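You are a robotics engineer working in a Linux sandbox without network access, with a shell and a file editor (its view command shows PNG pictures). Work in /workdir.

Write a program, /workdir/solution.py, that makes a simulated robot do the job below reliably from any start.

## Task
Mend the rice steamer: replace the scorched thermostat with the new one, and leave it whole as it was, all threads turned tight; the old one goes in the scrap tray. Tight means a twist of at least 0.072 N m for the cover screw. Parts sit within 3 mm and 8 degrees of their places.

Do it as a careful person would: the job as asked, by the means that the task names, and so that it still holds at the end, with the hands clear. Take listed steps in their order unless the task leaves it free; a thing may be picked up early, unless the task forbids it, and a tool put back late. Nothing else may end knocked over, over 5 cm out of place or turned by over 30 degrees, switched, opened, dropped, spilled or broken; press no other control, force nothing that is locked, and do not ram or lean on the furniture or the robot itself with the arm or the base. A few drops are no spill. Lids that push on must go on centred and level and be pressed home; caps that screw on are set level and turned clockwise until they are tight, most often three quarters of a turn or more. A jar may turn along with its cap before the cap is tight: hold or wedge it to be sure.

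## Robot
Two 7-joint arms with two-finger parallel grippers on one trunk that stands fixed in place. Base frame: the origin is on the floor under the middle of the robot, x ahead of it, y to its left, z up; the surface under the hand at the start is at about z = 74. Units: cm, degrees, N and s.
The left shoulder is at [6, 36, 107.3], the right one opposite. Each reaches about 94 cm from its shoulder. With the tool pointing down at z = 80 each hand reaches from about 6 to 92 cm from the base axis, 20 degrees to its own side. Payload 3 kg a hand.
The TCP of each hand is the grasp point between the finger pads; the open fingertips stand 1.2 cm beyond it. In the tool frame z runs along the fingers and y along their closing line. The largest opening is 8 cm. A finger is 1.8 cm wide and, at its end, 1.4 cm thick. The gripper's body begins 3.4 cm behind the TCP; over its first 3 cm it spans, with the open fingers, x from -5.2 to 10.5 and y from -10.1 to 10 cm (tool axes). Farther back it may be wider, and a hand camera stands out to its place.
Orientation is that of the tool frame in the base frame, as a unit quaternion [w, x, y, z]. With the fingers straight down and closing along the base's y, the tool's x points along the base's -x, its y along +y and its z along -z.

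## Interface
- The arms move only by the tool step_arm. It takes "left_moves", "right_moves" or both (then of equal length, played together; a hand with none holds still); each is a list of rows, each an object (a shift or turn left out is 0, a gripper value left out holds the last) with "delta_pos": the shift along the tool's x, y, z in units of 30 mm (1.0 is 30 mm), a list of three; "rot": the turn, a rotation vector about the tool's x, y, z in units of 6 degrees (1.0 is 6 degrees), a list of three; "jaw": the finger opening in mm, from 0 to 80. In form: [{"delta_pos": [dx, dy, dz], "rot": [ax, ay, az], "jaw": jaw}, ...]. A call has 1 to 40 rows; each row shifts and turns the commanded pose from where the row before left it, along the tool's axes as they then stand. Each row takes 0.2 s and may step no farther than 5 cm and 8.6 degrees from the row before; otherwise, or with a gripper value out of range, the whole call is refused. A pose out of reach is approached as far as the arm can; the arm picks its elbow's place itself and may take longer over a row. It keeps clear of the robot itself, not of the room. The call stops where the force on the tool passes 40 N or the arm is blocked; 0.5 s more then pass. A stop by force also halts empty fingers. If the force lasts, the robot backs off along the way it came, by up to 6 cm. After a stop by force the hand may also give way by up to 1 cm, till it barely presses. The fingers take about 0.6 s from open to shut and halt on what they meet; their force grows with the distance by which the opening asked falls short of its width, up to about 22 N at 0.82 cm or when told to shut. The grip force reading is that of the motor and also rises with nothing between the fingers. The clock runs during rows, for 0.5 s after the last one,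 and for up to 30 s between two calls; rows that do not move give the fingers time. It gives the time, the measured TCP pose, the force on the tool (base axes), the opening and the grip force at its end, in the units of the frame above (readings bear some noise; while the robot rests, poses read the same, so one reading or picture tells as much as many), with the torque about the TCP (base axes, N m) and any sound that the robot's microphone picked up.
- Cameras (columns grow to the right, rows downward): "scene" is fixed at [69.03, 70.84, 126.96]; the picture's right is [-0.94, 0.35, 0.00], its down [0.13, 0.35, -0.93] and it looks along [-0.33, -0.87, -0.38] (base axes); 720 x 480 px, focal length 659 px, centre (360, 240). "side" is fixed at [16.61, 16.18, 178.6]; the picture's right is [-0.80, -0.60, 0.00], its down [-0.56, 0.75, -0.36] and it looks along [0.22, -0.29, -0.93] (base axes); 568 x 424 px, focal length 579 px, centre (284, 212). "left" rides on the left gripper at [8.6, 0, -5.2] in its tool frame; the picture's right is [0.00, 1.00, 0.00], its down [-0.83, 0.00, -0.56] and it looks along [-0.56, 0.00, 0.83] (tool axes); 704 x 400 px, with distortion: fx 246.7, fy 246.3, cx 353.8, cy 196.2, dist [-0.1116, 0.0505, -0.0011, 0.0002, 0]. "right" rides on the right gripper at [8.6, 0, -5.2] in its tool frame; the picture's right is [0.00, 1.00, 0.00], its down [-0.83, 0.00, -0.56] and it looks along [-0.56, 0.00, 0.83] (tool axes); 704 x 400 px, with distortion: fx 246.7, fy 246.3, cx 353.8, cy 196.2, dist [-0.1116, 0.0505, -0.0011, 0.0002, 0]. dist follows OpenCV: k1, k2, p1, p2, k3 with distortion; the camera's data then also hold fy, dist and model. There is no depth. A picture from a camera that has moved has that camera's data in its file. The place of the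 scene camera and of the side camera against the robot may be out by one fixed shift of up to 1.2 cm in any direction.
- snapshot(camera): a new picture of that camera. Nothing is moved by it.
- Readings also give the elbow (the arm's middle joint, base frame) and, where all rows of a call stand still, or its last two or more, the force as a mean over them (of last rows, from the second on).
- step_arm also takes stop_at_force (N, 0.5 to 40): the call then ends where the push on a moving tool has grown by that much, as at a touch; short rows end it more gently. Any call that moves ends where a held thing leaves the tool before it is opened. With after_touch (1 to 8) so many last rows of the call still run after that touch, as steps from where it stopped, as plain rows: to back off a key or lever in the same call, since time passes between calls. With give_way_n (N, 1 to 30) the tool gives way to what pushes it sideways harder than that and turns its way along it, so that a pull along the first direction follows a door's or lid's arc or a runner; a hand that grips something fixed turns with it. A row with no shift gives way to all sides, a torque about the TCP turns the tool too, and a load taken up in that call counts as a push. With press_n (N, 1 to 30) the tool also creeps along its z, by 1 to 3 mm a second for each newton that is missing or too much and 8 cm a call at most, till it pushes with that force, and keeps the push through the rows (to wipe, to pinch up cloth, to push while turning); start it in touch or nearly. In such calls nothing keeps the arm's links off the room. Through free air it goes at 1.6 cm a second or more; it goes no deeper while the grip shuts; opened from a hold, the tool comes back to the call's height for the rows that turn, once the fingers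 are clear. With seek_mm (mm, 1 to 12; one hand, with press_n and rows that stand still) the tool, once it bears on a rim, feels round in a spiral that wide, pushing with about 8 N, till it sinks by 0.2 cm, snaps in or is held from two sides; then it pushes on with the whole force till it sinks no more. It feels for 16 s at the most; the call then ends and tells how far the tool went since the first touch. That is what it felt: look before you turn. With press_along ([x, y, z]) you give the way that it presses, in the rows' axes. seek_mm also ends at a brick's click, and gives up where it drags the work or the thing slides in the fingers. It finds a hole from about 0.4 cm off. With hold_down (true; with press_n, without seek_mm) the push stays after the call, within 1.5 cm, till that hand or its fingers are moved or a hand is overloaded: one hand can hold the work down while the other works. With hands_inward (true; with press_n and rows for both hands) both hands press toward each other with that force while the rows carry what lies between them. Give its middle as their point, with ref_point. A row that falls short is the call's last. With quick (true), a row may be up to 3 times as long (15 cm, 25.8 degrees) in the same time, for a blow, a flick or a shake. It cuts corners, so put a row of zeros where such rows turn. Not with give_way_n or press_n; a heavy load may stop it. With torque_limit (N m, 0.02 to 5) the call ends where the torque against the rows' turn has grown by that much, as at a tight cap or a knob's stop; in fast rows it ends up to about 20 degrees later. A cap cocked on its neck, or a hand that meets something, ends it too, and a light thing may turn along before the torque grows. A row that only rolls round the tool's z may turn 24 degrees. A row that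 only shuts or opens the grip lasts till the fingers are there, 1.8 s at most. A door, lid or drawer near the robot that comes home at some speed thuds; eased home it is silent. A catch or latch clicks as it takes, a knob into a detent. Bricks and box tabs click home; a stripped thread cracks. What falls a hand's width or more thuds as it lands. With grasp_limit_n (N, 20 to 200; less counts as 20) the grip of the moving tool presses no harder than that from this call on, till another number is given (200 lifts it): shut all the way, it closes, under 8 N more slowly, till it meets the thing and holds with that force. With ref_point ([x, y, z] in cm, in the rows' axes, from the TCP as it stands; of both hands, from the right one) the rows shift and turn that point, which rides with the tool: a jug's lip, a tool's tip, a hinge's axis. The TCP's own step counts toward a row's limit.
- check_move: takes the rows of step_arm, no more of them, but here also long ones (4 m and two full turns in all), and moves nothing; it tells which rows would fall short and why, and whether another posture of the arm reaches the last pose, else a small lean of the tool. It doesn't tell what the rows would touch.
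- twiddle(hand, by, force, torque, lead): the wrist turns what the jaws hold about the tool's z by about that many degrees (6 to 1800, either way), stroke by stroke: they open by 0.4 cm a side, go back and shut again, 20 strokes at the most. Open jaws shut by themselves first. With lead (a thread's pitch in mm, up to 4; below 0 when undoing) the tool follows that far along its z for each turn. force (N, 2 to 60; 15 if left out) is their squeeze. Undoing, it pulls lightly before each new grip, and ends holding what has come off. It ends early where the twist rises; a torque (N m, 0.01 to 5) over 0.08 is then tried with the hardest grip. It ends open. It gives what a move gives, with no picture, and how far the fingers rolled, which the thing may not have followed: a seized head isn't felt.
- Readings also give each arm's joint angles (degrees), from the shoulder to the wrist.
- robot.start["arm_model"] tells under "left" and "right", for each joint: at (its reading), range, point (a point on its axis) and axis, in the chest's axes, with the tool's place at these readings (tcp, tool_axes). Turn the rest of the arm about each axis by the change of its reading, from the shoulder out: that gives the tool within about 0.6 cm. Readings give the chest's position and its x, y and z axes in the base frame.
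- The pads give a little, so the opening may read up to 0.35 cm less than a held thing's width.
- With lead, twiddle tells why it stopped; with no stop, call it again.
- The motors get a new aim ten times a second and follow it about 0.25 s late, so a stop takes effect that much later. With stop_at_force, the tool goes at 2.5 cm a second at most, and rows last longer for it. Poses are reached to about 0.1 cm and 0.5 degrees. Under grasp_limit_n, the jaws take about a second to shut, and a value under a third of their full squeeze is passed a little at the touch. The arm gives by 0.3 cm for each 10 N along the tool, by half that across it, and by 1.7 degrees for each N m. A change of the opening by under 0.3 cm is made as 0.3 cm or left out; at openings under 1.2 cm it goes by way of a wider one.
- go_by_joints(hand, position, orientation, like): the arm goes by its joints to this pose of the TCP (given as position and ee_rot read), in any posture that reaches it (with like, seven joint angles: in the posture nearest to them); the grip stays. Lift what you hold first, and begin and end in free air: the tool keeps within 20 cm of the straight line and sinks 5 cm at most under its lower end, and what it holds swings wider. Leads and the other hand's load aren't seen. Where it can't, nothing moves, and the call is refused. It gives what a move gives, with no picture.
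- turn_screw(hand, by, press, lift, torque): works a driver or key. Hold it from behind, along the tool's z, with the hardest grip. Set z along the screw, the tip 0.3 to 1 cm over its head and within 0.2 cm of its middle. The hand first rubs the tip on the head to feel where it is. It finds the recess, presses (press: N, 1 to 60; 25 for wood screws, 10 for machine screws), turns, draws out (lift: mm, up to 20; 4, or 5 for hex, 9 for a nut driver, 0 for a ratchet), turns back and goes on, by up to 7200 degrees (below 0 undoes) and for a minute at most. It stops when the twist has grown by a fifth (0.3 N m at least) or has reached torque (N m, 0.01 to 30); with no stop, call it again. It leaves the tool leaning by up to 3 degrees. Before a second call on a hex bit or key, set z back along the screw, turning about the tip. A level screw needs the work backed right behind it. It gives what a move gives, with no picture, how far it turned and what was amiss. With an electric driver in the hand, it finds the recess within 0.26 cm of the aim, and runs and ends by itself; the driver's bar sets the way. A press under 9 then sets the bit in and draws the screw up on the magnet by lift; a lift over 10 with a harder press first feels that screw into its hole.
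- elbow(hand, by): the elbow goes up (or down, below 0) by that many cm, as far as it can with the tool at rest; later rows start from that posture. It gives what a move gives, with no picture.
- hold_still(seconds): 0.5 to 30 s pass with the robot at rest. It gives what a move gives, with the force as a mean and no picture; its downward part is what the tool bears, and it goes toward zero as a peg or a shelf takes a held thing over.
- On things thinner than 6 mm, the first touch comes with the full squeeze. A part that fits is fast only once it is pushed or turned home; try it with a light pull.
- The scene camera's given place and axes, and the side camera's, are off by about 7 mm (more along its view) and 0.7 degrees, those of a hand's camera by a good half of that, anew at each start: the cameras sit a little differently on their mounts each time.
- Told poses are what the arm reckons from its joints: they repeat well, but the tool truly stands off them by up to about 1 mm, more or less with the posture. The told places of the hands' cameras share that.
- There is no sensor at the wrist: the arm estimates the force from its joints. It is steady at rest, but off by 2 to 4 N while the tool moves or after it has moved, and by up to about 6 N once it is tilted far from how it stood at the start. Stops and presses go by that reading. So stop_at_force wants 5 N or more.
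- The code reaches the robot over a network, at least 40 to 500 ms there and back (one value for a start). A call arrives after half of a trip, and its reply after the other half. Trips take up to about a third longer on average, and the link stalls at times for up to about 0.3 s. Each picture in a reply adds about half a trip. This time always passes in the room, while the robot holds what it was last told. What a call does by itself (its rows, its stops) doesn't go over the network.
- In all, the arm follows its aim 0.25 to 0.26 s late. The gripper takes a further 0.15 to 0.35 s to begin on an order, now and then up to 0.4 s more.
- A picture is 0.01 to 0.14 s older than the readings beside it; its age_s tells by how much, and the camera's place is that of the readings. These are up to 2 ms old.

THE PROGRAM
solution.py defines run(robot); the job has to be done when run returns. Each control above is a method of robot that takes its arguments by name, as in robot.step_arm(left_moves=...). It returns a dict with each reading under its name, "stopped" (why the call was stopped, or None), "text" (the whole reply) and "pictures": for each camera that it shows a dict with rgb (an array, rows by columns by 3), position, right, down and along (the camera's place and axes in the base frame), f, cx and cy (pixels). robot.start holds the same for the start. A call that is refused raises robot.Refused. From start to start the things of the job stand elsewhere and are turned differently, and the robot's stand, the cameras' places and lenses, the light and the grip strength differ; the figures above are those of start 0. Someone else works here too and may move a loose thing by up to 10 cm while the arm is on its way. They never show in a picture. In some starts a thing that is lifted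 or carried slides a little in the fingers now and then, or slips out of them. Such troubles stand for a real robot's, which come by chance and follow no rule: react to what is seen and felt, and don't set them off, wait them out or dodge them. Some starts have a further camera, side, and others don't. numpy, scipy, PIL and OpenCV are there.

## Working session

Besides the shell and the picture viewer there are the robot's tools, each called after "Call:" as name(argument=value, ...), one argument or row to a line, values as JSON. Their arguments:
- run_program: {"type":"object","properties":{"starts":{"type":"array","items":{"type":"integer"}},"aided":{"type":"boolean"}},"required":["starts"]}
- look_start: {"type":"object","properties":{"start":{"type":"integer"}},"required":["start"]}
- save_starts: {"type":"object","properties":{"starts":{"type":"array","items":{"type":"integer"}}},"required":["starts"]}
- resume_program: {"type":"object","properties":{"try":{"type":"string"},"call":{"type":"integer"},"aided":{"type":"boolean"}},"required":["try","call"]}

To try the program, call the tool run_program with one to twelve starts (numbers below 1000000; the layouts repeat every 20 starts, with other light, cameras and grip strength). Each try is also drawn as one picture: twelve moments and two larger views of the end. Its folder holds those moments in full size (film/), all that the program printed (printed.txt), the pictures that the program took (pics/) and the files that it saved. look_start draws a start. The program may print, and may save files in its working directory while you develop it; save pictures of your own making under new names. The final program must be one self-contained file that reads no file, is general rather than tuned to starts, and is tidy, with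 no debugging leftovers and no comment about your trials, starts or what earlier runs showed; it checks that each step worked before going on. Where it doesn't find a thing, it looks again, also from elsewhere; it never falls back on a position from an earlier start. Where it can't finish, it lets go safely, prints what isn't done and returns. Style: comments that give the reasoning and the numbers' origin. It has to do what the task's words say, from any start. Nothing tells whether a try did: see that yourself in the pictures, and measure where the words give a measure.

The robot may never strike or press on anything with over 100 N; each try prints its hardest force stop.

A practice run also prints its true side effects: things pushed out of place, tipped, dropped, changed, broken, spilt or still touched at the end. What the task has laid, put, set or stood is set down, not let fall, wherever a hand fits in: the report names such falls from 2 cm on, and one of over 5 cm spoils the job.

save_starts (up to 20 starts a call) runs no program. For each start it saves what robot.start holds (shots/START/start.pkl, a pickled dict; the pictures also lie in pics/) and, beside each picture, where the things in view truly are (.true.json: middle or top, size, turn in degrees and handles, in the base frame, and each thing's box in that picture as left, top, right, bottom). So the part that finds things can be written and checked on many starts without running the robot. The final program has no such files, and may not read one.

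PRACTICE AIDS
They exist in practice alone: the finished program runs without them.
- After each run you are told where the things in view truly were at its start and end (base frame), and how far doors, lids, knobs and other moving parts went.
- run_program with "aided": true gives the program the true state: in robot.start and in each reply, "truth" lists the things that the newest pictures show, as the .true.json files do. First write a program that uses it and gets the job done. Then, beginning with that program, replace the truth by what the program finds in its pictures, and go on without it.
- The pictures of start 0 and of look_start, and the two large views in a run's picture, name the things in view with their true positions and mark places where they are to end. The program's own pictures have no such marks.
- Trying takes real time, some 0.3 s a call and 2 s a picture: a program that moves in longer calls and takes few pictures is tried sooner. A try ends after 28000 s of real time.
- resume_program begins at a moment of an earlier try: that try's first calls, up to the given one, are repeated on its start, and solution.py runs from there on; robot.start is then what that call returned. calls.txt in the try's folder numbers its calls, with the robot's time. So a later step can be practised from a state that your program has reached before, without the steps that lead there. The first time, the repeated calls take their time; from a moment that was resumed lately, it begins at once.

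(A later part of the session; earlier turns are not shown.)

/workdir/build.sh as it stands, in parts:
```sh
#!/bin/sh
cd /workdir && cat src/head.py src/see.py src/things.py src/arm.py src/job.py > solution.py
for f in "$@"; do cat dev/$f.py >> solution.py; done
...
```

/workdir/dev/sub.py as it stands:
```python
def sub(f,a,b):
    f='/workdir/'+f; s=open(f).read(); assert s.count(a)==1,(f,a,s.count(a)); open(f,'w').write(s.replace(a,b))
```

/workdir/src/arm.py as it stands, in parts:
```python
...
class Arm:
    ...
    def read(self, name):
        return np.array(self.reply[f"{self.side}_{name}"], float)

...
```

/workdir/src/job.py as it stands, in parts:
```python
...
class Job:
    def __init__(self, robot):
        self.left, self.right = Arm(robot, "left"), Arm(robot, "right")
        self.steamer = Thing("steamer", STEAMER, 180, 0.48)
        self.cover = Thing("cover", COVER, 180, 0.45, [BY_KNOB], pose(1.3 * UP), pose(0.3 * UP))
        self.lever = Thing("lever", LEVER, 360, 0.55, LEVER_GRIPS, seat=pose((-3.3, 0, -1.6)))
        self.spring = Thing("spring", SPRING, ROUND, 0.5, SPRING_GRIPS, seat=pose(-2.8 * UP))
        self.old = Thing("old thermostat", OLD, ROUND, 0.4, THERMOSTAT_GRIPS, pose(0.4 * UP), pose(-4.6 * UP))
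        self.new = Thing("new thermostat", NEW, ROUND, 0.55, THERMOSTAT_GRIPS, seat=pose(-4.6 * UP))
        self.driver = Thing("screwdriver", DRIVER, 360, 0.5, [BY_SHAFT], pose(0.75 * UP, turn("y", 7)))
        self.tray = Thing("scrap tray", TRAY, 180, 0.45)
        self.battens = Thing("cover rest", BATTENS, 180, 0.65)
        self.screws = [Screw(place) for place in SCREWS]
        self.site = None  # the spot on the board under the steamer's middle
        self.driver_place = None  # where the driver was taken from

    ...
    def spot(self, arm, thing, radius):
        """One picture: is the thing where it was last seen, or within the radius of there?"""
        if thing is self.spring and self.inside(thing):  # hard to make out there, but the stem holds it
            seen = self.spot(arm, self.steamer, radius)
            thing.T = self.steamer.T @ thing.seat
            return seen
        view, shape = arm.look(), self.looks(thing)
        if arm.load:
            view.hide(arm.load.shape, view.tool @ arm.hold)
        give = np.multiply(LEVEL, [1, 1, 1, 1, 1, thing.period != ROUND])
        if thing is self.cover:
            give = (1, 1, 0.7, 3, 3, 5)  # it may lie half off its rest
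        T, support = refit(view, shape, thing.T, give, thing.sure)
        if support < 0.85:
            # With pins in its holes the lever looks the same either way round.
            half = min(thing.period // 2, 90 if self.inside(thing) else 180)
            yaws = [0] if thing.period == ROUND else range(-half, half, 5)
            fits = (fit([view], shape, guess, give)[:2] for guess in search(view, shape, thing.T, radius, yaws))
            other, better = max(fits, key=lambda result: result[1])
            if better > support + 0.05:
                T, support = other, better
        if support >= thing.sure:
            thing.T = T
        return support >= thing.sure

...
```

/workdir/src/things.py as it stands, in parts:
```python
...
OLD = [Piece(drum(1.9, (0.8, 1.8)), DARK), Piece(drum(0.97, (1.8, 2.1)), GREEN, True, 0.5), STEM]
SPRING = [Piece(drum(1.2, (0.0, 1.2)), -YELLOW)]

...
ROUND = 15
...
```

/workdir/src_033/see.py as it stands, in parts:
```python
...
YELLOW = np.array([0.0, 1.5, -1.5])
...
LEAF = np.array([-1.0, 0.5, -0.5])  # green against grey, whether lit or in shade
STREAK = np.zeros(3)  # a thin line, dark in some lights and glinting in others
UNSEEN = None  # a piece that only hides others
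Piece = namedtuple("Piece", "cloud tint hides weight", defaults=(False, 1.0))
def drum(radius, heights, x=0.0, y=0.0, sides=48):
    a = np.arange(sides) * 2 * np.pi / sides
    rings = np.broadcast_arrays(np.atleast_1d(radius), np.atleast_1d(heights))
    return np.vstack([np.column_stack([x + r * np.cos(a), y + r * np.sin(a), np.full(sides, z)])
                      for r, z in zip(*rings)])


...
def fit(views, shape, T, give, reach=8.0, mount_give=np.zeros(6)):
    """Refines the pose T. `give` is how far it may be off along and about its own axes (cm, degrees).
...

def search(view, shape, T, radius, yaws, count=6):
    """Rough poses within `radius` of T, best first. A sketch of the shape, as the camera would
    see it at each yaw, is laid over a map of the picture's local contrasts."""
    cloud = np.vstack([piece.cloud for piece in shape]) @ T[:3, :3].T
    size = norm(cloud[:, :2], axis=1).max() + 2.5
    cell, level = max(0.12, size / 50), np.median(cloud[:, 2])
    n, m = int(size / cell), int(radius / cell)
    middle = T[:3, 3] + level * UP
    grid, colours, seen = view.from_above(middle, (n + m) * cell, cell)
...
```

```bash
cd /workdir && python3 - <<'E'
exec(open('/workdir/dev/sub.py').read())
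sub('src/see.py','STREAK = np.zeros(3)','STEEL = np.array([-0.5, -2.3, 1.8])  # grey against wood, whether it glints or not\nSTREAK = np.zeros(3)')
sub('src/see.py','radius, yaws, count=6):','radius, yaws, count):')
sub('src/things.py','SPRING = [Piece(drum(1.2, (0.0, 1.2)), -YELLOW)]','SPRING = [Piece(drum(1.15, (0.05, 1.15)), STEEL)]')
sub('src/job.py','SPRING, ROUND, 0.5,','SPRING, ROUND, 0.82,')
sub('src/job.py','''            fits = (fit([view], shape, guess, give)[:2] for guess in search(view, shape, thing.T, radius, yaws))
            other, better = max(fits, key=lambda result: result[1])
''','''            guesses = search(view, shape, thing.T, radius, yaws, 24 if thing is self.spring else 6)  # it is faint
            other, better = max((fit([view], shape, guess, give)[:2] for guess in guesses), key=lambda result: result[1])
''')
E
./build.sh hooks
```

```text
1279 solution.py
```

Call:
run_program(
  starts=[146,148,150,151,152,153,154,155,156,157,158,159],
  aided=true,
)

```text
start 146: the program ran to its end; ended at 501 s after 287 calls; force stops 0; side effects: none; picture: runs/038_start146/film.png
truly, at the start (base frame, cm): new thermostat middle [69.5, -6.5, 77.1], turned -108.0 degrees; rice steamer bottom cover middle [57.8, 13.5, 90.7], turned -90.0 degrees; cover screw middle [57.8, 21.1, 89.9], turned -90.0 degrees; cover screw middle [57.8, 5.9, 89.9], turned -90.0 degrees; scrap top [47.8, -12.0, 75.6], turned -90.0 degrees; upturned rice steamer middle [56.7, 13.5, 82.9], turned -90.0 degrees; scrap tray middle [47.8, -12.0, 76.6], turned -90.0 degrees; rice steamer job board middle [54.8, 13.5, 75.1], turned -90.0 degrees; stubby screwdriver middle [41.8, 5.0, 76.8], turned -90.0 degrees
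truly, at the end (base frame, cm): new thermostat middle [69.5, -6.5, 77.1], turned -108.0 degrees; rice steamer bottom cover middle [57.6, 13.7, 90.7], turned -87.0 degrees; cover screw middle [57.1, 21.3, 90.3], turned -134.0 degrees; cover screw middle [58.0, 6.1, 89.9], turned -87.0 degrees; scrap top [47.8, -12.0, 75.6], turned -90.0 degrees; scrap tray middle [47.8, -12.0, 76.6], turned -90.0 degrees; stubby screwdriver middle [43.8, 24.3, 76.1], turned 158.0 degrees; upturned rice steamer middle [56.5, 13.7, 82.9], turned -87.0 degrees; rice steamer job board middle [54.8, 13.5, 75.1], turned -90.0 degrees; rice steamer leaflet middle [89.0, -15.5, 87.3], turned -99.0 degrees
Trying again: the screwdriver or the cover has shifted.
Trying again: the screwdriver or the cover has shifted.
Trying again: the screwdriver slipped out of the fingers.
Trying again: the left hand was stopped on its way.
Stopped: the screwdriver cannot be found. Not done: undo the first screw; undo the second screw; lay the screwdriver down; take off the cover; take out the lever; take out the spring; put the old thermostat in the tray; seat the new thermostat; put back the spring; put back the lever; put back the cover; tighten the first screw; tighten the second screw; put back the screwdriver.

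start 148: the program ran to its end; ended at 1170 s after 636 calls; force stops 0; side effects: none; picture: runs/038_start148/film.png
truly, at the start (base frame, cm): new thermostat middle [59.1, -5.9, 77.1], turned 124.0 degrees; rice steamer bottom cover middle [52.8, 13.5, 90.7], turned -90.0 degrees; cover screw middle [52.8, 21.1, 89.9], turned -90.0 degrees; scrap top [42.8, -12.0, 75.6], turned -90.0 degrees; upturned rice steamer middle [51.7, 13.5, 82.9], turned -90.0 degrees; rice steamer job board middle [49.8, 13.5, 75.1], turned -90.0 degrees; stubby screwdriver middle [36.8, 5.0, 76.8], turned -90.0 degrees; scrap tray middle [42.8, -12.0, 76.6], turned -90.0 degrees
truly, at the end (base frame, cm): new thermostat middle [52.9, 13.5, 87.1], turned 138.0 degrees; rice steamer bottom cover middle [53.0, 13.5, 90.7], turned -90.0 degrees; cover screw middle [53.0, 21.1, 89.9], turned -105.0 degrees; cover screw middle [52.9, 5.9, 89.9], turned -92.0 degrees; scorched thermostat middle [43.1, -12.0, 77.5], turned -90.0 degrees; scrap top [42.8, -12.0, 75.6], turned -90.0 degrees; scrap tray middle [42.8, -12.0, 76.6], turned -90.0 degrees; upturned rice steamer middle [51.9, 13.5, 82.9], turned -90.0 degrees; rice steamer leaflet middle [85.0, -13.9, 87.3], turned -90.0 degrees; rice steamer job board middle [49.8, 13.5, 75.1], turned -90.0 degrees
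The steamer is mended.

start 150: the program ran to its end; ended at 1199 s after 612 calls; force stops 2, the hardest at 40 N; side effects: none; picture: runs/038_start150/film.png
truly, at the start (base frame, cm): new thermostat middle [52.2, -8.7, 77.1], turned 78.0 degrees; rice steamer bottom cover middle [47.8, 8.5, 90.7], turned -90.0 degrees; cover screw middle [47.8, 16.1, 89.9], turned -90.0 degrees; cover screw middle [47.8, 0.9, 89.9], turned -90.0 degrees; scrap top [37.8, -17.0, 75.6], turned -90.0 degrees; scrap tray middle [37.8, -17.0, 76.6], turned -90.0 degrees; upturned rice steamer middle [46.7, 8.5, 82.9], turned -90.0 degrees; rice steamer leaflet middle [76.1, -14.0, 87.3], turned -96.0 degrees; rice steamer job board middle [44.8, 8.5, 75.1], turned -90.0 degrees; stubby screwdriver middle [31.8, 0.0, 76.8], turned -90.0 degrees
truly, at the end (base frame, cm): new thermostat middle [47.9, 8.3, 87.1], turned -12.0 degrees; rice steamer bottom cover middle [48.0, 8.3, 90.7], turned -90.0 degrees; cover screw middle [47.9, 0.7, 89.9], turned 152.0 degrees; scorched thermostat middle [38.1, -17.0, 77.5], turned -82.0 degrees; scrap top [37.8, -17.0, 75.6], turned -90.0 degrees; rice steamer leaflet middle [76.1, -14.0, 87.3], turned -96.0 degrees; scrap tray middle [37.8, -17.0, 76.6], turned -90.0 degrees; upturned rice steamer middle [46.9, 8.3, 82.9], turned -90.0 degrees
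The steamer is mended.

start 151: the program ran to its end; ended at 1172 s after 617 calls; force stops 0; side effects: none; picture: runs/038_start151/film.png
truly, at the start (base frame, cm): new thermostat middle [58.7, -13.2, 77.1], turned 16.0 degrees; rice steamer bottom cover middle [52.8, 3.5, 90.7], turned -90.0 degrees; cover screw middle [52.8, 11.1, 89.9], turned -90.0 degrees; cover screw middle [52.8, -4.1, 89.9], turned -90.0 degrees; scrap top [42.8, -22.0, 75.6], turned -90.0 degrees; scrap tray middle [42.8, -22.0, 76.6], turned -90.0 degrees; rice steamer leaflet middle [80.0, -25.6, 87.3], turned -86.0 degrees; upturned rice steamer middle [51.7, 3.5, 82.9], turned -90.0 degrees; rice steamer job board middle [49.8, 3.5, 75.1], turned -90.0 degrees; stubby screwdriver middle [36.8, -5.0, 76.8], turned -90.0 degrees
truly, at the end (base frame, cm): new thermostat middle [52.9, 3.3, 87.1], turned -75.0 degrees; rice steamer bottom cover middle [53.0, 3.2, 90.7], turned -90.0 degrees; cover screw middle [53.0, 10.9, 89.9], turned -99.0 degrees; cover screw middle [53.0, -4.3, 89.9], turned -120.0 degrees; scorched thermostat middle [43.1, -21.9, 77.5], turned -84.0 degrees; scrap top [42.8, -22.0, 75.6], turned -90.0 degrees; scrap tray middle [42.8, -22.0, 76.6], turned -90.0 degrees; rice steamer leaflet middle [80.0, -25.6, 87.3], turned -86.0 degrees; upturned rice steamer middle [51.9, 3.3, 82.9], turned -90.0 degrees; stubby screwdriver middle [36.8, -4.8, 76.8], turned -91.0 degrees
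The steamer is mended.

start 152: the program ran to its end; ended at 872 s after 458 calls; force stops 0; side effects: none; picture: runs/038_start152/film.png
truly, at the start (base frame, cm): new thermostat middle [66.1, -15.6, 77.1], turned -145.0 degrees; rice steamer bottom cover middle [57.8, 3.5, 90.7], turned -90.0 degrees; cover screw middle [57.8, 11.1, 89.9], turned -90.0 degrees; cover screw middle [57.8, -4.1, 89.9], turned -90.0 degrees; scrap top [47.8, -22.0, 75.6], turned -90.0 degrees; upturned rice steamer middle [56.7, 3.5, 82.9], turned -90.0 degrees; scrap tray middle [47.8, -22.0, 76.6], turned -90.0 degrees; rice steamer job board middle [54.8, 3.5, 75.1], turned -90.0 degrees
truly, at the end (base frame, cm): new thermostat middle [57.9, 3.4, 87.1], turned -130.0 degrees; thermostat spring middle [57.8, 3.3, 87.6], turned -91.0 degrees; switch lever middle [49.7, -24.6, 77.6], turned -89.0 degrees; rice steamer bottom cover middle [60.2, 26.9, 77.1], turned -90.0 degrees; cover screw middle [60.3, 34.6, 76.3], turned 135.0 degrees; scorched thermostat middle [47.7, -21.5, 77.5], turned -153.0 degrees; scrap top [47.9, -22.0, 75.6], turned -90.0 degrees; scrap tray middle [47.9, -22.0, 76.6], turned -90.0 degrees; rice steamer leaflet middle [85.3, -24.2, 87.3], turned -95.0 degrees; stubby screwdriver middle [41.6, -4.9, 76.8], turned -90.0 degrees; upturned rice steamer middle [56.8, 3.4, 82.9], turned -90.0 degrees
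Trying again: the right hand was stopped on its way.
Trying again: the right hand was stopped on its way.
Trying again: the right hand was stopped on its way.
Trying again: the right hand was stopped on its way.
Trying again: the right hand was stopped on its way.
Stopped: the right hand was stopped on its way. Not done: put back the lever; put back the cover; tighten the first screw; tighten the second screw; put back the screwdriver.

start 153: the program ran to its end; ended at 887 s after 473 calls; force stops 0; side effects: none; picture: runs/038_start153/film.png
truly, at the start (base frame, cm): new thermostat middle [62.9, -12.9, 77.1], turned 127.0 degrees; rice steamer bottom cover middle [57.8, 8.5, 90.7], turned -90.0 degrees; cover screw middle [57.8, 16.1, 89.9], turned -90.0 degrees; cover screw middle [57.8, 0.9, 89.9], turned -90.0 degrees; scrap top [47.8, -17.0, 75.6], turned -90.0 degrees; upturned rice steamer middle [56.7, 8.5, 82.9], turned -90.0 degrees; scrap tray middle [47.8, -17.0, 76.6], turned -90.0 degrees; rice steamer job board middle [54.8, 8.5, 75.1], turned -90.0 degrees; rice steamer leaflet middle [87.0, -20.1, 87.3], turned -83.0 degrees; stubby screwdriver middle [41.8, 0.0, 76.8], turned -90.0 degrees
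truly, at the end (base frame, cm): new thermostat middle [57.9, 8.3, 87.1], turned 142.0 degrees; thermostat spring middle [57.8, 8.3, 87.6], turned -90.0 degrees; switch lever middle [49.5, -19.6, 77.5], turned -89.0 degrees; rice steamer bottom cover middle [60.2, 31.9, 77.1], turned -90.0 degrees; cover screw middle [60.2, 39.5, 76.3], turned 144.0 degrees; cover screw middle [60.2, 24.3, 76.3], turned 136.0 degrees; scorched thermostat middle [47.7, -16.5, 77.5], turned -137.0 degrees; scrap top [48.0, -16.9, 75.6], turned -89.0 degrees; scrap tray middle [48.0, -16.9, 76.6], turned -89.0 degrees; rice steamer leaflet middle [87.0, -20.1, 87.3], turned -83.0 degrees; upturned rice steamer middle [56.8, 8.4, 82.9], turned -90.0 degrees; stubby screwdriver middle [41.7, 0.0, 76.8], turned -90.0 degrees
Trying again: the right hand was stopped on its way.
Trying again: the right hand was stopped on its way.
Trying again: the right hand was stopped on its way.
Trying again: the right hand was stopped on its way.
Trying again: the right hand was stopped on its way.
Stopped: the right hand was stopped on its way. Not done: put back the lever; put back the cover; tighten the first screw; tighten the second screw; put back the screwdriver.

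start 154: the program ran to its end; ended at 1390 s after 720 calls; force stops 0; side effects: none; picture: runs/038_start154/film.png
truly, at the start (base frame, cm): new thermostat middle [65.8, -10.8, 77.1], turned -66.0 degrees; rice steamer bottom cover middle [57.8, 8.5, 90.7], turned -90.0 degrees; cover screw middle [57.8, 16.1, 89.9], turned -90.0 degrees; cover screw middle [57.8, 0.9, 89.9], turned -90.0 degrees; scrap top [53.3, -15.5, 75.6], turned -177.0 degrees; scrap tray middle [53.3, -15.5, 76.6], turned -177.0 degrees; upturned rice steamer middle [56.7, 8.5, 82.9], turned -90.0 degrees; rice steamer job board middle [54.8, 8.5, 75.1], turned -90.0 degrees; stubby screwdriver middle [41.8, 0.0, 76.8], turned -90.0 degrees; rice steamer leaflet middle [88.2, -13.9, 87.3], turned -85.0 degrees
truly, at the end (base frame, cm): new thermostat middle [58.0, 8.4, 87.1], turned -51.0 degrees; rice steamer bottom cover middle [57.9, 8.3, 90.7], turned -90.0 degrees; cover screw middle [58.0, 16.0, 89.9], turned -112.0 degrees; cover screw middle [58.0, 0.8, 89.9], turned -127.0 degrees; scorched thermostat middle [53.0, -15.6, 77.5], turned -131.0 degrees; scrap top [53.3, -15.4, 75.6], turned -177.0 degrees; scrap tray middle [53.3, -15.4, 76.6], turned -177.0 degrees; upturned rice steamer middle [56.9, 8.4, 82.9], turned -90.0 degrees; rice steamer leaflet middle [88.2, -13.9, 87.3], turned -85.0 degrees; stubby screwdriver middle [42.1, 0.1, 76.8], turned -90.0 degrees
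The steamer is mended.

start 155: the program ran to its end; ended at 786 s after 416 calls; force stops 0; side effects: none; picture: runs/038_start155/film.png
truly, at the start (base frame, cm): new thermostat middle [58.7, -15.7, 77.1], turned -111.0 degrees; rice steamer bottom cover middle [52.8, 3.5, 90.7], turned -90.0 degrees; cover screw middle [52.8, 11.1, 89.9], turned -90.0 degrees; cover screw middle [52.8, -4.1, 89.9], turned -90.0 degrees; scrap top [42.8, -22.0, 75.6], turned -90.0 degrees; upturned rice steamer middle [51.7, 3.5, 82.9], turned -90.0 degrees; scrap tray middle [42.8, -22.0, 76.6], turned -90.0 degrees; rice steamer job board middle [49.8, 3.5, 75.1], turned -90.0 degrees; rice steamer leaflet middle [84.9, -25.2, 87.3], turned -102.0 degrees; stubby screwdriver middle [36.8, -5.0, 76.8], turned -90.0 degrees
truly, at the end (base frame, cm): new thermostat middle [52.9, 3.5, 87.1], turned 159.0 degrees; thermostat spring middle [52.9, 3.5, 87.6], turned -91.0 degrees; switch lever middle [45.1, -24.9, 77.6], turned -90.0 degrees; rice steamer bottom cover middle [55.3, 27.0, 77.1], turned -90.0 degrees; cover screw middle [55.3, 34.6, 76.3], turned 146.0 degrees; scorched thermostat middle [42.9, -22.0, 77.5], turned -149.0 degrees; scrap top [42.8, -22.0, 75.6], turned -90.0 degrees; scrap tray middle [42.8, -22.0, 76.6], turned -90.0 degrees; rice steamer leaflet middle [84.9, -25.2, 87.3], turned -102.0 degrees; upturned rice steamer middle [51.8, 3.5, 82.9], turned -90.0 degrees; stubby screwdriver middle [37.0, -4.7, 76.8], turned -90.0 degrees
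Trying again: the lever is not seen twice in the same place.
Stopped: there is no room for a hand at the lever. Not done: put back the lever; put back the cover; tighten the first screw; tighten the second screw; put back the screwdriver.

start 156: the program ran to its end; ended at 1173 s after 641 calls; force stops 0; side effects: none; picture: runs/038_start156/film.png
truly, at the start (base frame, cm): new thermostat middle [63.1, -8.9, 77.1], turned -118.0 degrees; rice steamer bottom cover middle [52.8, 8.5, 90.7], turned -90.0 degrees; cover screw middle [52.8, 16.1, 89.9], turned -90.0 degrees; cover screw middle [52.8, 0.9, 89.9], turned -90.0 degrees; scrap top [42.8, -17.0, 75.6], turned -90.0 degrees; rice steamer leaflet middle [82.4, -17.7, 87.3], turned -102.0 degrees; scrap tray middle [42.8, -17.0, 76.6], turned -90.0 degrees; upturned rice steamer middle [51.7, 8.5, 82.9], turned -90.0 degrees; rice steamer job board middle [49.8, 8.5, 75.1], turned -90.0 degrees; stubby screwdriver middle [36.8, 0.0, 76.8], turned -90.0 degrees
truly, at the end (base frame, cm): rice steamer bottom cover middle [53.1, 8.3, 90.7], turned -90.0 degrees; cover screw middle [53.0, 15.9, 89.9], turned 137.0 degrees; cover screw middle [53.1, 0.7, 89.9], turned -137.0 degrees; scorched thermostat middle [43.1, -17.1, 77.5], turned -89.0 degrees; scrap top [42.8, -17.0, 75.6], turned -90.0 degrees; scrap tray middle [42.8, -17.0, 76.6], turned -90.0 degrees; rice steamer leaflet middle [82.4, -17.7, 87.3], turned -102.0 degrees; upturned rice steamer middle [52.0, 8.3, 82.9], turned -90.0 degrees
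The steamer is mended.

start 157: the program ran to its end; ended at 930 s after 452 calls; force stops 0; side effects: none; picture: runs/038_start157/film.png
truly, at the start (base frame, cm): new thermostat middle [56.2, -12.8, 77.1], turned -80.0 degrees; rice steamer bottom cover middle [52.8, 8.5, 90.7], turned -90.0 degrees; cover screw middle [52.8, 16.1, 89.9], turned -90.0 degrees; cover screw middle [52.8, 0.9, 89.9], turned -90.0 degrees; scrap top [42.8, -17.0, 75.6], turned -90.0 degrees; rice steamer leaflet middle [79.4, -20.7, 87.3], turned -94.0 degrees; scrap tray middle [42.8, -17.0, 76.6], turned -90.0 degrees; upturned rice steamer middle [51.7, 8.5, 82.9], turned -90.0 degrees; stubby screwdriver middle [36.8, 0.0, 76.8], turned -90.0 degrees; rice steamer job board middle [49.8, 8.5, 75.1], turned -90.0 degrees
truly, at the end (base frame, cm): new thermostat middle [52.9, 8.3, 87.1], turned -51.0 degrees; thermostat spring middle [52.9, 8.3, 87.6], turned -91.0 degrees; switch lever middle [44.8, -20.1, 77.6], turned -93.0 degrees; rice steamer bottom cover middle [55.3, 31.8, 77.1], turned -90.0 degrees; cover screw middle [55.2, 39.4, 76.3], turned 150.0 degrees; cover screw middle [55.2, 24.2, 76.3], turned -46.0 degrees; scorched thermostat middle [42.9, -17.2, 77.5], turned -150.0 degrees; scrap top [42.9, -17.0, 75.6], turned -90.0 degrees; scrap tray middle [42.9, -17.0, 76.6], turned -90.0 degrees; rice steamer leaflet middle [79.4, -20.7, 87.3], turned -94.0 degrees; upturned rice steamer middle [51.9, 8.3, 82.9], turned -90.0 degrees
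Trying again: the right hand was stopped on its way.
Trying again: the lever is not seen twice in the same place.
Trying again: the right hand was stopped on its way.
Trying again: the right hand was stopped on its way.
Stopped: there is no room for a hand at the lever. Not done: put back the lever; put back the cover; tighten the first screw; tighten the second screw; put back the screwdriver.

start 158: the program ran to its end; ended at 1382 s after 677 calls; force stops 0; side effects: none; picture: runs/038_start158/film.png
truly, at the start (base frame, cm): new thermostat middle [67.5, -12.0, 77.1], turned 78.0 degrees; rice steamer bottom cover middle [57.8, 8.5, 90.7], turned -90.0 degrees; cover screw middle [57.8, 16.1, 89.9], turned -90.0 degrees; scrap top [47.8, -17.0, 75.6], turned -90.0 degrees; upturned rice steamer middle [56.7, 8.5, 82.9], turned -90.0 degrees; rice steamer job board middle [54.8, 8.5, 75.1], turned -90.0 degrees; stubby screwdriver middle [41.8, 0.0, 76.8], turned -90.0 degrees; rice steamer leaflet middle [88.5, -14.2, 87.3], turned -76.0 degrees; scrap tray middle [47.8, -17.0, 76.6], turned -90.0 degrees
truly, at the end (base frame, cm): new thermostat middle [58.0, 8.4, 87.1], turned 78.0 degrees; rice steamer bottom cover middle [58.0, 8.4, 90.7], turned -90.0 degrees; cover screw middle [57.9, 16.0, 89.9], turned 159.0 degrees; cover screw middle [57.9, 0.8, 89.9], turned -118.0 degrees; scorched thermostat middle [48.1, -17.0, 77.5], turned -85.0 degrees; scrap top [47.8, -17.0, 75.6], turned -90.0 degrees; scrap tray middle [47.8, -17.0, 76.6], turned -90.0 degrees; rice steamer leaflet middle [88.5, -14.2, 87.3], turned -76.0 degrees; upturned rice steamer middle [56.9, 8.4, 82.9], turned -90.0 degrees; stubby screwdriver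 middle [41.9, 0.2, 76.8], turned -89.0 degrees
The steamer is mended.

start 159: the program ran to its end; ended at 729 s after 359 calls; force stops 0; side effects: rc worn is still touched; rc spring is still touched; picture: runs/038_start159/film.png
truly, at the start (base frame, cm): new thermostat middle [55.7, -6.3, 77.1], turned -14.0 degrees; rice steamer bottom cover middle [47.8, 13.5, 90.7], turned -90.0 degrees; cover screw middle [47.8, 21.1, 89.9], turned -90.0 degrees; cover screw middle [47.8, 5.9, 89.9], turned -90.0 degrees; scrap top [37.8, -12.0, 75.6], turned -90.0 degrees; rice steamer leaflet middle [80.4, -8.7, 87.3], turned -90.0 degrees; upturned rice steamer middle [46.7, 13.5, 82.9], turned -90.0 degrees; rice steamer job board middle [44.8, 13.5, 75.1], turned -90.0 degrees
truly, at the end (base frame, cm): new thermostat middle [55.7, -6.3, 77.1], turned -14.0 degrees; thermostat spring middle [55.0, 43.7, 102.3], turned -90.0 degrees; switch lever middle [40.1, -15.0, 77.7], turned -91.0 degrees; rice steamer bottom cover middle [50.3, 36.9, 77.1], turned -90.0 degrees; cover screw middle [50.2, 44.5, 76.3], turned 158.0 degrees; scorched thermostat middle [38.1, -12.3, 105.2], turned -3.0 degrees; scrap top [37.8, -12.0, 75.6], turned -90.0 degrees; scrap tray middle [37.8, -12.0, 76.6], turned -90.0 degrees; stubby screwdriver middle [31.8, 5.3, 76.8], turned -90.0 degrees; upturned rice steamer middle [46.8, 13.4, 82.9], turned -90.0 degrees; rice steamer job board middle [44.8, 13.5, 75.1], turned -90.0 degrees
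Trying again: the right hand was stopped on its way.
Trying again: the right hand was stopped on its way.
Trying again: the right hand was stopped on its way.
Trying again: the right hand was stopped on its way.
Trying again: the right hand was stopped on its way.
Stopped: the right hand was stopped on its way. Not done: put the old thermostat in the tray; seat the new thermostat; put back the spring; put back the lever; put back the cover; tighten the first screw; tighten the second screw; put back the screwdriver.
The left hand is not clear: the right hand was stopped on its way.
The right hand is not clear: the right hand was stopped on its way.
```

```bash
cd /workdir && python3 dev/brief.py 038 | cut -c1-200 | grep -v "stopped on its way" | head -70; grep -n -m1 -B22 -A12 "PRINT" runs/038_start159/log.txt | cut -c1-300
```

```text
== 038_start146 ['  500 END elbow 0.02']
     362 PRINT Trying again: the screwdriver or the cover has shifted.
     432 PRINT Trying again: the screwdriver or the cover has shifted.
     477 PRINT Trying again: the screwdriver slipped out of the fingers.
     478     l make_way/park/travel n10 [57.75 20.93 26.34] y176.8 F [ 1.1  0.6 -0.7] Tz -0.38 gap 0.0 J[-1  2 17] J7 -166.6 E[ 15  34 139]   STOP in row 2 the held thing le
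     482   MISS screwdriver [57.69 21.14  0.75] y-5.7 l7.0 moved 0.00 [0.0, 0.0, 0.0, 0.0, 0.0, 0.0, 0.0, 0.08, 0.13, 0.29, 0.13, 0.27, 0.08] 0.8s driver [43.8, 24.3, 76.1] 
     488   MISS screwdriver [57.69 21.14  0.75] y-5.7 l7.0 moved 0.00 [0.07, 0.03, 0.07, 0.06, 0.07, 0.07, 0.07, 0.21, 0.24, 0.23, 0.09, 0.26, 0.29] 1.0s driver [43.8, 24.3,
     490   MISS screwdriver [57.69 21.14  0.75] y-5.7 l7.0 moved 0.00 [0.07, 0.02, 0.07, 0.06, 0.02, 0.06, 0.07, 0.22, 0.25, 0.09, 0.21, 0.27, 0.25] 1.0s driver [43.8, 24.3,
     493   MISS screwdriver [57.69 21.14  0.75] y-5.7 l7.0 moved 0.00 [0.06, 0.02, 0.05, 0.05, 0.02, 0.06, 0.06, 0.24, 0.23, 0.24, 0.21, 0.26, 0.08] 0.9s driver [43.8, 24.3,
     495   MISS screwdriver [57.69 21.14  0.75] y-5.7 l7.0 moved 0.00 [0.06, 0.03, 0.06, 0.05, 0.12, 0.04, 0.06, 0.22, 0.24, 0.24, 0.09, 0.19, 0.26] 0.9s driver [43.8, 24.3,
     495 PRINT Stopped: the screwdriver cannot be found. Not done: undo the first screw; undo the second screw; lay the screwdriver down; take off the cover; take out the le
  q cover 0.78 f_calibr 0.84 cover re 0.94 screwdri 0.65 scrap tr 1.00 new ther 0.92 f_hand_o 0.82 f_gauge_ 0.32 f_set_ti 0.26
== 038_start148 [' 1170 END elbow -0.6']
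  q cover 0.93 f_calibr 0.83 cover re 0.98 screwdri 0.69 scrap tr 0.76 new ther 0.89 f_hand_o 0.72 f_gauge_ 0.78 f_set_ti 0.70 lever 0.73 steamer 0.80 spring 0.80 old ther 0.59 f_seat 0.80 f_check_ 0.
== 038_start150 [' 1199 END elbow -0.9']
     549    UNWIND right [-20.5  -8.1  36.1 142.4   7.3  44.2  10.6] [  7.3 -11.5   8.1 139.3   2.5  51.8  14.1] [ 50.39 -23.56  26.83] None
     975     l stroke/enter/set_tip n5 [47.94 15.92 22.56] y84.4 F [-0.2  1.7  0.3] Tz 0.02 gap 3.12 J[ 1 -7 24] J7 107.0 E[  9  32 140]  screw [47.9, 16.0, 90.0] y7.0 t0 ; 
    1092     l stroke/enter/set_tip n5 [47.81  0.63 22.7 ] y63.5 F [-0.1  0.8  1.4] Tz -0.09 gap 3.12 J[20  7 21] J7 106.6 E[ 16  29 138]  screw [47.9, 0.7, 90.1] y75.0 t0 ;
  q cover 0.93 f_calibr 0.84 cover re 0.89 screwdri 0.71 scrap tr 0.63 new ther 0.99 f_hand_o 0.71 f_gauge_ 0.85 f_set_ti 0.76 lever 0.63 steamer 0.85 spring 0.88 old ther 0.61 f_seat 0.79 f_check_ 0.
== 038_start151 [' 1172 END elbow -3.69']
     458    UNWIND right [ -4.2 -22.6  47.  152.   31.9  43.6 -71.2] [  9.  -25.2  31.8 149.4  23.9  50.3 -65.4] [36.64 -7.84 27.01] None
     548    UNWIND right [-24.5  -8.   29.6 132.5   5.   54.6   1.9] [  1.6 -10.1   3.8 128.4   1.2  61.3   4.7] [ 54.96 -31.15  32.92] None
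     839    UNWIND right [ 32.1  -7.5 -25.7 132.2  -4.2  55.  -81. ] [  4.4 -10.1   1.4 127.9   0.1  62.2 -84.3] [ 54.95 -31.06  33.17] None
  q cover 0.93 f_calibr 0.36 cover re 0.96 screwdri 0.71 scrap tr 0.66 new ther 0.81 f_hand_o 0.74 f_gauge_ 0.81 f_set_ti 0.73 lever 0.76 steamer 0.84 spring 0.89 old ther 0.61 f_seat 0.82 f_check_ 0.
== 038_start152 ['  872 END elbow -0.01']
     544    UNWIND right [-20.5  -4.5  34.4 138.8   3.1  44.6  11.4] [  6.8  -8.4   7.  135.7   0.9  52.3  13. ] [ 52.61 -24.53  27.06] None
  MOVED   553   SPOT lever [ 51.29 -24.38   0.  ] y1.1 l0.0 moved 1.45 [0.36, 0.33, 0.58, 0.57, 0.48, 0.39, 0.34, 0.41
     712   MISS lever [ 51.29 -24.38   0.  ] y1.1 l0.0 moved 0.00 [0.33, 0.34, 0.47, 0.21, 0.41, 0.31, 0.22, 0.5, 0.42, 0.29, 0.31, 0.34, 0.4] 1.1s lever [50.1, -24.5, 77.6]
     723   MISS lever [ 50.16 -24.54   0.  ] y0.7 l0.0 moved 0.00 [0.21, 0.16, 0.17, 0.29, 0.16, 0.17, 0.24, 0.53, 0.5, 0.44, 0.48, 0.5, 0.52] 1.1s lever [50.1, -24.5, 77.6]
     746   MISS lever [ 50.18 -24.54   0.  ] y0.1 l0.0 moved 0.00 [0.16, 0.14, 0.16, 0.3, 0.15, 0.09, 0.2, 0.54, 0.54, 0.44, 0.47, 0.53, 0.52] 1.1s lever [50.0, -24.4, 77.6]
     759    UNWIND right [-26.9 -10.6  41.6 143.5  10.4  45.  -83.4] [  5.2 -13.    9.2 140.6   3.   52.4 -77.8] [ 49.72 -24.59  26.95] None
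     773   MISS lever [ 50.06 -24.45   0.  ] y1.0 l0.0 moved 0.00 [0.21, 0.1, 0.17, 0.23, 0.15, 0.14, 0.26, 0.5, 0.49, 0.45, 0.44, 0.47, 0.52] 1.1s lever [49.9, -24.4, 77.6]
     797   MISS lever [ 50.07 -24.47   0.  ] y0.8 l0.0 moved 0.00 [0.21, 0.15, 0.16, 0.28, 0.12, 0.12, 0.2, 0.52, 0.51, 0.42, 0.41, 0.48, 0.51] 1.0s lever [49.9, -24.4, 77.6
     806    UNWIND right [-25.5  14.   39.6 107.5  -2.5  85.9  15.9] [  1.6   9.3   9.8 102.5   3.8  92.8  11. ] [ 56.08 -24.58  32.95] None
     824   MISS lever [ 50.06 -24.52   0.  ] y0.6 l0.0 moved 0.00 [0.18, 0.09, 0.17, 0.27, 0.15, 0.13, 0.22, 0.53, 0.52, 0.48, 0.47, 0.42, 0.51] 1.0s lever [49.8, -24.5, 77.
     836    UNWIND right [-22.1 -10.2  37.  143.8   8.9  44.8 -82.3] [  9.8 -13.1   4.8 140.7   1.4  52.4 -76.8] [ 49.64 -24.54  27.02] None
     850   MISS lever [ 50.02 -24.56   0.  ] y0.5 l0.0 moved 0.00 [0.23, 0.14, 0.19, 0.28, 0.14, 0.18, 0.22, 0.49, 0.49, 0.44, 0.44, 0.49, 0.51] 1.1s lever [49.8, -24.6, 77.
  q cover 0.93 f_calibr 0.82 cover re 1.00 screwdri 0.69 scrap tr 0.87 new ther 0.97 f_hand_o 0.75 f_gauge_ 0.84 f_set_ti 0.66 lever 0.58 steamer 0.84 spring 0.86 old ther 0.54 f_seat 0.90
== 038_start153 ['  887 END elbow -0.38']
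     693   MISS lever [ 51.5  -19.64   0.  ] y0.5 l0.0 moved 0.00 [0.29, 0.27, 0.51, 0.15, 0.32, 0.35, 0.29, 0.51, 0.47, 0.32, 0.35, 0.29, 0.28] 1.0s lever [50.1, -19.6, 77.
     704   MISS lever [ 50.3  -19.78   0.  ] y0.2 l0.0 moved 0.00 [0.23, 0.16, 0.16, 0.26, 0.15, 0.18, 0.23, 0.5, 0.48, 0.52, 0.55, 0.45, 0.46] 1.2s lever [50.1, -19.6, 77.6
     712    UNWIND right [-17.3  16.5  36.1 104.   -1.4  86.5  20.2] [ 3.5 11.8 12.8 99.5  4.6 93.2 16. ] [ 56.26 -19.89  33.03] None
     731   MISS lever [ 50.29 -19.78   0.  ] y0.3 l0.0 moved 0.00 [0.19, 0.16, 0.14, 0.24, 0.13, 0.16, 0.26, 0.51, 0.46, 0.45, 0.55, 0.45, 0.45] 1.1s lever [50.0, -19.6, 77.
     744    UNWIND right [-21.2  -7.3  41.5 140.9   6.7  44.9 -75. ] [ 13.  -10.3   7.1 137.9   1.9  52.4 -71.4] [ 49.83 -19.77  26.99] None
     758   MISS lever [ 50.29 -19.74   0.  ] y0.7 l0.0 moved 0.00 [0.14, 0.11, 0.15, 0.21, 0.18, 0.12, 0.24, 0.48, 0.5, 0.49, 0.5, 0.48, 0.46] 1.1s lever [49.9, -19.5, 77.6]
     770   MISS lever [ 50.13 -19.65   0.  ] y1.5 l0.0 moved 0.00 [0.23, 0.19, 0.18, 0.15, 0.3, 0.24, 0.27, 0.42, 0.43, 0.42, 0.47, 0.44, 0.39] 1.1s lever [49.9, -19.5, 77.6
     792   MISS lever [ 50.1  -19.64   0.  ] y1.1 l0.0 moved 0.00 [0.23, 0.17, 0.23, 0.15, 0.22, 0.26, 0.24, 0.46, 0.45, 0.42, 0.46, 0.54, 0.44] 1.1s lever [49.7, -19.4, 77.
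     803   MISS lever [ 50.   -19.58   0.  ] y-1.6 l0.0 moved 0.00 [0.16, 0.16, 0.18, 0.24, 0.21, 0.17, 0.29, 0.48, 0.47, 0.54, 0.52, 0.45, 0.46] 1.0s lever [49.7, -19.4, 77
     826   MISS lever [ 49.99 -19.55   0.  ] y-1.0 l0.0 moved 0.00 [0.2, 0.22, 0.19, 0.24, 0.16, 0.19, 0.28, 0.47, 0.48, 0.47, 0.5, 0.47, 0.45] 1.0s lever [49.7, -19.5, 77.6
     838   MISS lever [ 49.92 -19.63   0.  ] y-1.3 l0.0 moved 0.00 [0.22, 0.17, 0.17, 0.15, 0.3, 0.18, 0.32, 0.47, 0.46, 0.41, 0.47, 0.53, 0.34] 1.0s lever [49.7, -19.5, 77.
     860   MISS lever [ 49.94 -19.62   0.  ] y-1.6 l0.0 moved 0.00 [0.26, 0.11, 0.16, 0.1, 0.36, 0.24, 0.26, 0.42, 0.41, 0.37, 0.49, 0.35, 0.46] 1.0s lever [49.7, -19.7, 77.
     874    UNWIND right [ 42.9  -5.  -22.7 139.9  -2.6  45.1 114.2] [  2.   -9.7  17.8 136.6   3.9  53.1 109.3] [ 50.36 -19.62  27.1 ] None
  q cover 0.51 f_calibr 0.84 cover re 0.93 screwdri 0.69 scrap tr 0.79 new ther 0.82 f_hand_o 0.70 f_gauge_ 0.70 f_set_ti 0.61 lever 0.59 steamer 0.80 spring 0.82 old ther 0.61 f_seat 0.93
== 038_start154 [' 1390 END elbow -0.87']
  q cover 0.92 f_calibr 0.42 cover re 0.97 screwdri 0.66 scrap tr 0.83 new ther 0.81 f_hand_o 0.72 f_gauge_ 0.85 f_set_ti 0.70 lever 0.74 steamer 0.84 spring 0.87 old ther 0.71 f_seat 0.79 f_check_ 0.
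== 038_start155 ['  786 END elbow 0.09']
     517    UNWIND right [-28.   -7.8  33.3 132.    5.2  54.7 -87.3] [  3.2  -9.7   2.7 127.9   0.3  61.8 -83.6] [ 55.06 -30.86  33.01] None
  MOVED   586   SPOT lever [ 46.45 -24.42   0.  ] y-2.8 l0.0 moved 1.44 [0.32, 0.33, 0.63, 0.61, 0.47, 0.4, 0.41, 0.38
     662    UNWIND right [ 38.8  10.5 -18.1 121.2   4.   49.1 -71.4] [ 13.1   6.2   8.2 118.2  -1.4  55.8 -67.7] [ 58.9  -15.64  26.96] None
  MOVED   755   SPOT lever [ 45.23 -23.39   0.  ] y14.5 l0.0 moved 1.68 [0.09, 0.13, 0.25, 0.18, 0.2, 0.1, 0.25, 0.55,
  MOVED   762   SPOT lever [ 47.52 -27.04   0.  ] y-16.0 l0.0 moved 4.31 [0.1, 0.12, 0.1, 0.12, 0.21, 0.2, 0.12, 0.71,
  MOVED   769   SPOT lever [ 47.29 -22.41   0.  ] y16.3 l0.0 moved 4.64 [0.11, 0.15, 0.11, 0.09, 0.07, 0.12, 0.14, 0.5
     769 PRINT Trying again: the lever is not seen twice in the same place.
  MOVED   776   SPOT lever [ 45.62 -24.82   0.  ] y0.4 l0.0 moved 2.92 [0.11, 0.11, 0.16, 0.14, 0.08, 0.11, 0.1, 0.61,
  MOVED   782   SPOT lever [ 47.24 -22.84   0.  ] y-165.6 l0.0 moved 2.56 [0.13, 0.14, 0.27, 0.21, 0.16, 0.2, 0.28, 0.
     782 PRINT Stopped: there is no room for a hand at the lever. Not done: put back the lever; put back the cover; tighten the first screw; tighten the second screw; put ba
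  q cover 0.95 f_calibr 0.82 cover re 0.84 screwdri 0.62 scrap tr 0.69 new ther 0.86 f_hand_o 0.78 f_gauge_ 0.85 f_set_ti 0.74 lever 0.56 steamer 0.82 spring 0.86 old ther 0.68 f_seat 0.94
== 038_start156 [' 1173 END elbow -0.09']
     553    UNWIND right [-18.7   1.4  33.  132.8  -1.3  45.9  15.1] [ -5.   -3.4  19.  129.8   1.1  53.3  13.2] [ 55.52 -23.54  27.12] None
  q cover 0.94 f_calibr 0.83 cover re 0.87 screwdri 0.70 scrap tr 0.66 new ther 0.92 f_hand_o 0.71 f_gauge_ 0.81 f_set_ti 0.65 lever 0.67 steamer 0.80 spring 0.84 old ther 0.69 f_seat 0.74 f_check_ 0.
472-  654     l grasp/close/jaws n2 [47.94 13.42 13.12] y0.1 F [-1.   1.1 -0.9] Tz -0.08 gap 2.44 J[18  7 10] J7 30.1 E[ 17  31 138]    
473-  656     l grasp/close/jaws n2 [47.94 13.42 13.12] y0.1 F [-1.1  1.1 -0.6] Tz -0.07 gap 2.38 J[18  7 10] J7 30.1 E[ 17  31 138]    
474-  658     l lift/grasp/close n1 [47.94 13.42 13.12] y0.1 F [-1.2  1.  -0.8] Tz -0.08 gap 2.38 J[18  7 10] J7 30.1 E[ 17  31 138]    
475-  659     l take_out_spring/pick/lift n5 [47.92 13.4  13.94] y0.1 F [ 0.8  0.9 -1.5] Tz -0.13 gap 2.38 J[17  6 11] J7 29.7 E[ 16  31 138]  spring [47.9, 13.5, 88.4] y-90.0 t0  
476-  661     l pick/lift/move n5 [47.89 13.45 16.13] y0.1 F [ 0.6  1.  -0.5] Tz -0.08 gap 2.38 J[17  3 11] J7 29.0 E[ 15  32 138]  spring [47.8, 13.5, 90.6] y-90.0 t0  
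477-  665     l take_out_spring/park/travel n13 [55.01 44.1  27.93] y0.3 F [1.  0.9 0.2] Tz -0.06 gap 2.38 J[  1  -6 -10] J7 -8.1 E[ 11  37 140]  spring [54.9, 44.1, 102.4] y-90.0 t0  
478-  665 STEP scrap_old [] floors 75.24 75.22
479-  666     r scrap_old/pick/jaws n2 [ 54.98 -30.98  28.02] y-0.2 F [ 0.   1.1 -0.4] Tz 0.04 gap 4.82 J[-20  -8  25] J7 3.1 E[ 10 -34 140]    
480-  670     r pick/hover/travel n15 [47.81 13.43 22.17] y0.2 F [ 0.4  3.  -0.5] Tz 0.07 gap 4.82 J[14 28 41] J7 62.7 E[ 25 -26 132]    
481-  672     r hover/travel/move n4 [47.91 13.4  17.86] y0.2 F [0.1 1.1 0.8] Tz 0.1 gap 4.82 J[15 32 40] J7 65.2 E[ 26 -25 131]    
482-  672    LOOK v058_r_scrap-old_spot drift 0.021
483-  672   SPOT old thermostat [47.83 13.58 10.  ] y0.1 l0.0 moved 0.21 [0.72, 0.73, 0.17, 0.23, 0.1, 0.07, 0.09] 0.2s scorch [47.9, 13.5, 87.1] y-90.0 t0
484-  675     r lift/grasp/move n3 [47.85 13.53 14.87] y0.2 F [0.3 1.4 0.9] Tz 0.12 gap 4.82 J[16 35 38] J7 66.4 E[ 27 -25 129]    
485-  677     r grasp/settle/move n3 [47.86 13.53 14.87] y0.2 F [0.5 1.4 0.8] Tz 0.12 gap 4.82 J[16 35 38] J7 66.4 E[ 27 -25 129]    
486-  679     r lift/grasp/move n7 [47.77 13.63 12.41] y-0.3 F [0.8 2.4 0. ] Tz 0.09 gap 4.82 J[18 38 36] J7 67.7 E[ 28 -24 128]    
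487-  680     r grasp/settle/move n3 [47.85 13.63 12.37] y0.2 F [-0.5  2.7  0.2] Tz 0.09 gap 4.82 J[18 38 36] J7 67.3 E[ 28 -24 128]    
488-  682     r grasp/close/jaws n2 [47.85 13.6  12.37] y0.2 F [-0.3  1.3  0. ] Tz 0.1 gap 3.83 J[18 38 36] J7 67.3 E[ 28 -24 128]    
489-  684     r grasp/close/jaws n2 [47.85 13.56 12.38] y0.2 F [ 0.   1.  -0.4] Tz 0.12 gap 3.67 J[18 37 36] J7 67.3 E[ 28 -24 128]    
490-  685     r lift/grasp/close n1 [47.85 13.56 12.38] y0.2 F [ 0.3  2.2 -0.2] Tz 0.12 gap 3.67 J[17 37 36] J7 67.2 E[ 28 -24 128]    
491-  686     r scrap_old/pick/lift n5 [47.83 13.54 13.21] y0.2 F [-0.3  1.5 -2.1] Tz -0.01 gap 3.67 J[17 37 36] J7 66.9 E[ 28 -24 129]  scorch [47.9, 13.5, 88.0] y-90.0 t0  
492-  688     r pick/lift/move n5 [47.91 13.55 15.33] y0.2 F [ 0.2  0.6 -0.7] Tz 0.12 gap 3.67 J[16 35 38] J7 65.9 E[ 27 -25 130]  scorch [47.9, 13.5, 90.1] y-90.0 t0  
493-  692     r scrap_old/hover/travel n16 [38.98 -8.39 21.84] y90.0 F [ 1.1  3.2 -0.9] Tz 0.15 gap 3.67 J[-76  27 115] J7 -25.9 E[ 16 -45 137] LEANT  on something, up to 133 N chest positio scorch [39.0, -8.4, 96.6] y0.0 t1 STOP in row 1 the arm was blocked (forearm on something outside); the comma
494:  692 PRINT Trying again: the right hand was stopped on its way.
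495-  695     r scrap_old/pick n2 [38.97 -8.56 21.87] y90.1 F [-0.1  1.5 -1.1] Tz 0.14 gap 3.67 J[-105   15  144] J7 -41.0 E[ 10 -39 140]  scorch [39.0, -8.6, 96.6] y0.0 t1  EXTRA hardest press of base, trunk or arm so far: 31 N
496-  697     r scrap_old/hover/travel n4 [ 37.81 -11.78  21.94] y90.1 F [ 0.5  2.1 -1.7] Tz 0.04 gap 3.67 J[-105   21  141] J7 -39.0 E[ 10 -43 139]  scorch [37.8, -11.8, 96.7] y0.0 t0  EXTRA hardest press of base, trunk or arm so far: 31 N
497-  698     r travel/unwind/move n4 [ 37.81 -11.64  24.5 ] y90.3 F [-0.7  2.1 -1. ] Tz 0.13 gap 3.67 J[-105   25  142] J7 -37.8 E[  9 -45 139] LEANT  on something, up to 28 N chest position scorch [37.8, -11.7, 99.3] y0.0 t0 STOP in row 3 the arm was blocked (forearm on something outside); the com
498-  698 PRINT Trying again: the right hand was stopped on its way.
499-  701     r scrap_old/pick n2 [ 37.85 -11.78  24.49] y90.3 F [ 0.5  1.7 -0.9] Tz 0.11 gap 3.67 J[-114   23  151] J7 -42.2 E[  7 -43 139]  scorch [37.9, -11.8, 99.3] y0.0 t0  EXTRA hardest press of base, trunk or arm so far: 31 N
500-  703     r scrap_old/hover/travel n4 [ 37.82 -11.86  24.47] y89.8 F [ 0.7  2.5 -0.7] Tz 0.14 gap 3.67 J[-114   22  151] J7 -41.7 E[  7 -43 139]  scorch [37.8, -11.9, 99.2] y0.0 t0  EXTRA hardest press of base, trunk or arm so far: 31 N
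501-  705     r travel/unwind/move n4 [ 37.8  -11.84  26.24] y89.8 F [-0.5  2.  -1.2] Tz 0.07 gap 3.67 J[-115   24  153] J7 -41.6 E[  7 -43 139] LEANT  on something, up to 29 N chest position scorch [37.8, -11.9, 101.0] y0.0 t0 STOP in row 3 the arm was blocked (forearm on something outside); the co
502-  705 PRINT Trying again: the right hand was stopped on its way.
503-  707     r scrap_old/pick n2 [ 37.78 -11.84  26.24] y89.8 F [-0.6  2.3 -1.1] Tz 0.11 gap 3.67 J[-115   24  152] J7 -41.6 E[  7 -43 139]  scorch [37.8, -11.9, 101.0] y0.0 t0  EXTRA hardest press of base, trunk or arm so far: 31 N
504-  709     r scrap_old/hover/travel n4 [ 37.88 -11.89  26.24] y89.8 F [ 0.   1.9 -0.9] Tz 0.09 gap 3.67 J[-113   25  151] J7 -40.9 E[  7 -44 139]  scorch [37.9, -11.9, 101.0] y0.0 t0  EXTRA hardest press of base, trunk or arm so far: 31 N
505-  711     r travel/unwind/move n4 [ 37.89 -11.95  27.26] y89.9 F [-1.1  2.1 -0.3] Tz 0.1 gap 3.67 J[-116   25  154] J7 -42.1 E[  6 -44 139] LEANT  on something, up to 35 N chest position scorch [37.9, -12.0, 102.0] y0.0 t1 STOP in row 2 the arm was blocked (forearm on something outside); the com
506-  711 PRINT Trying again: the right hand was stopped on its way.
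```

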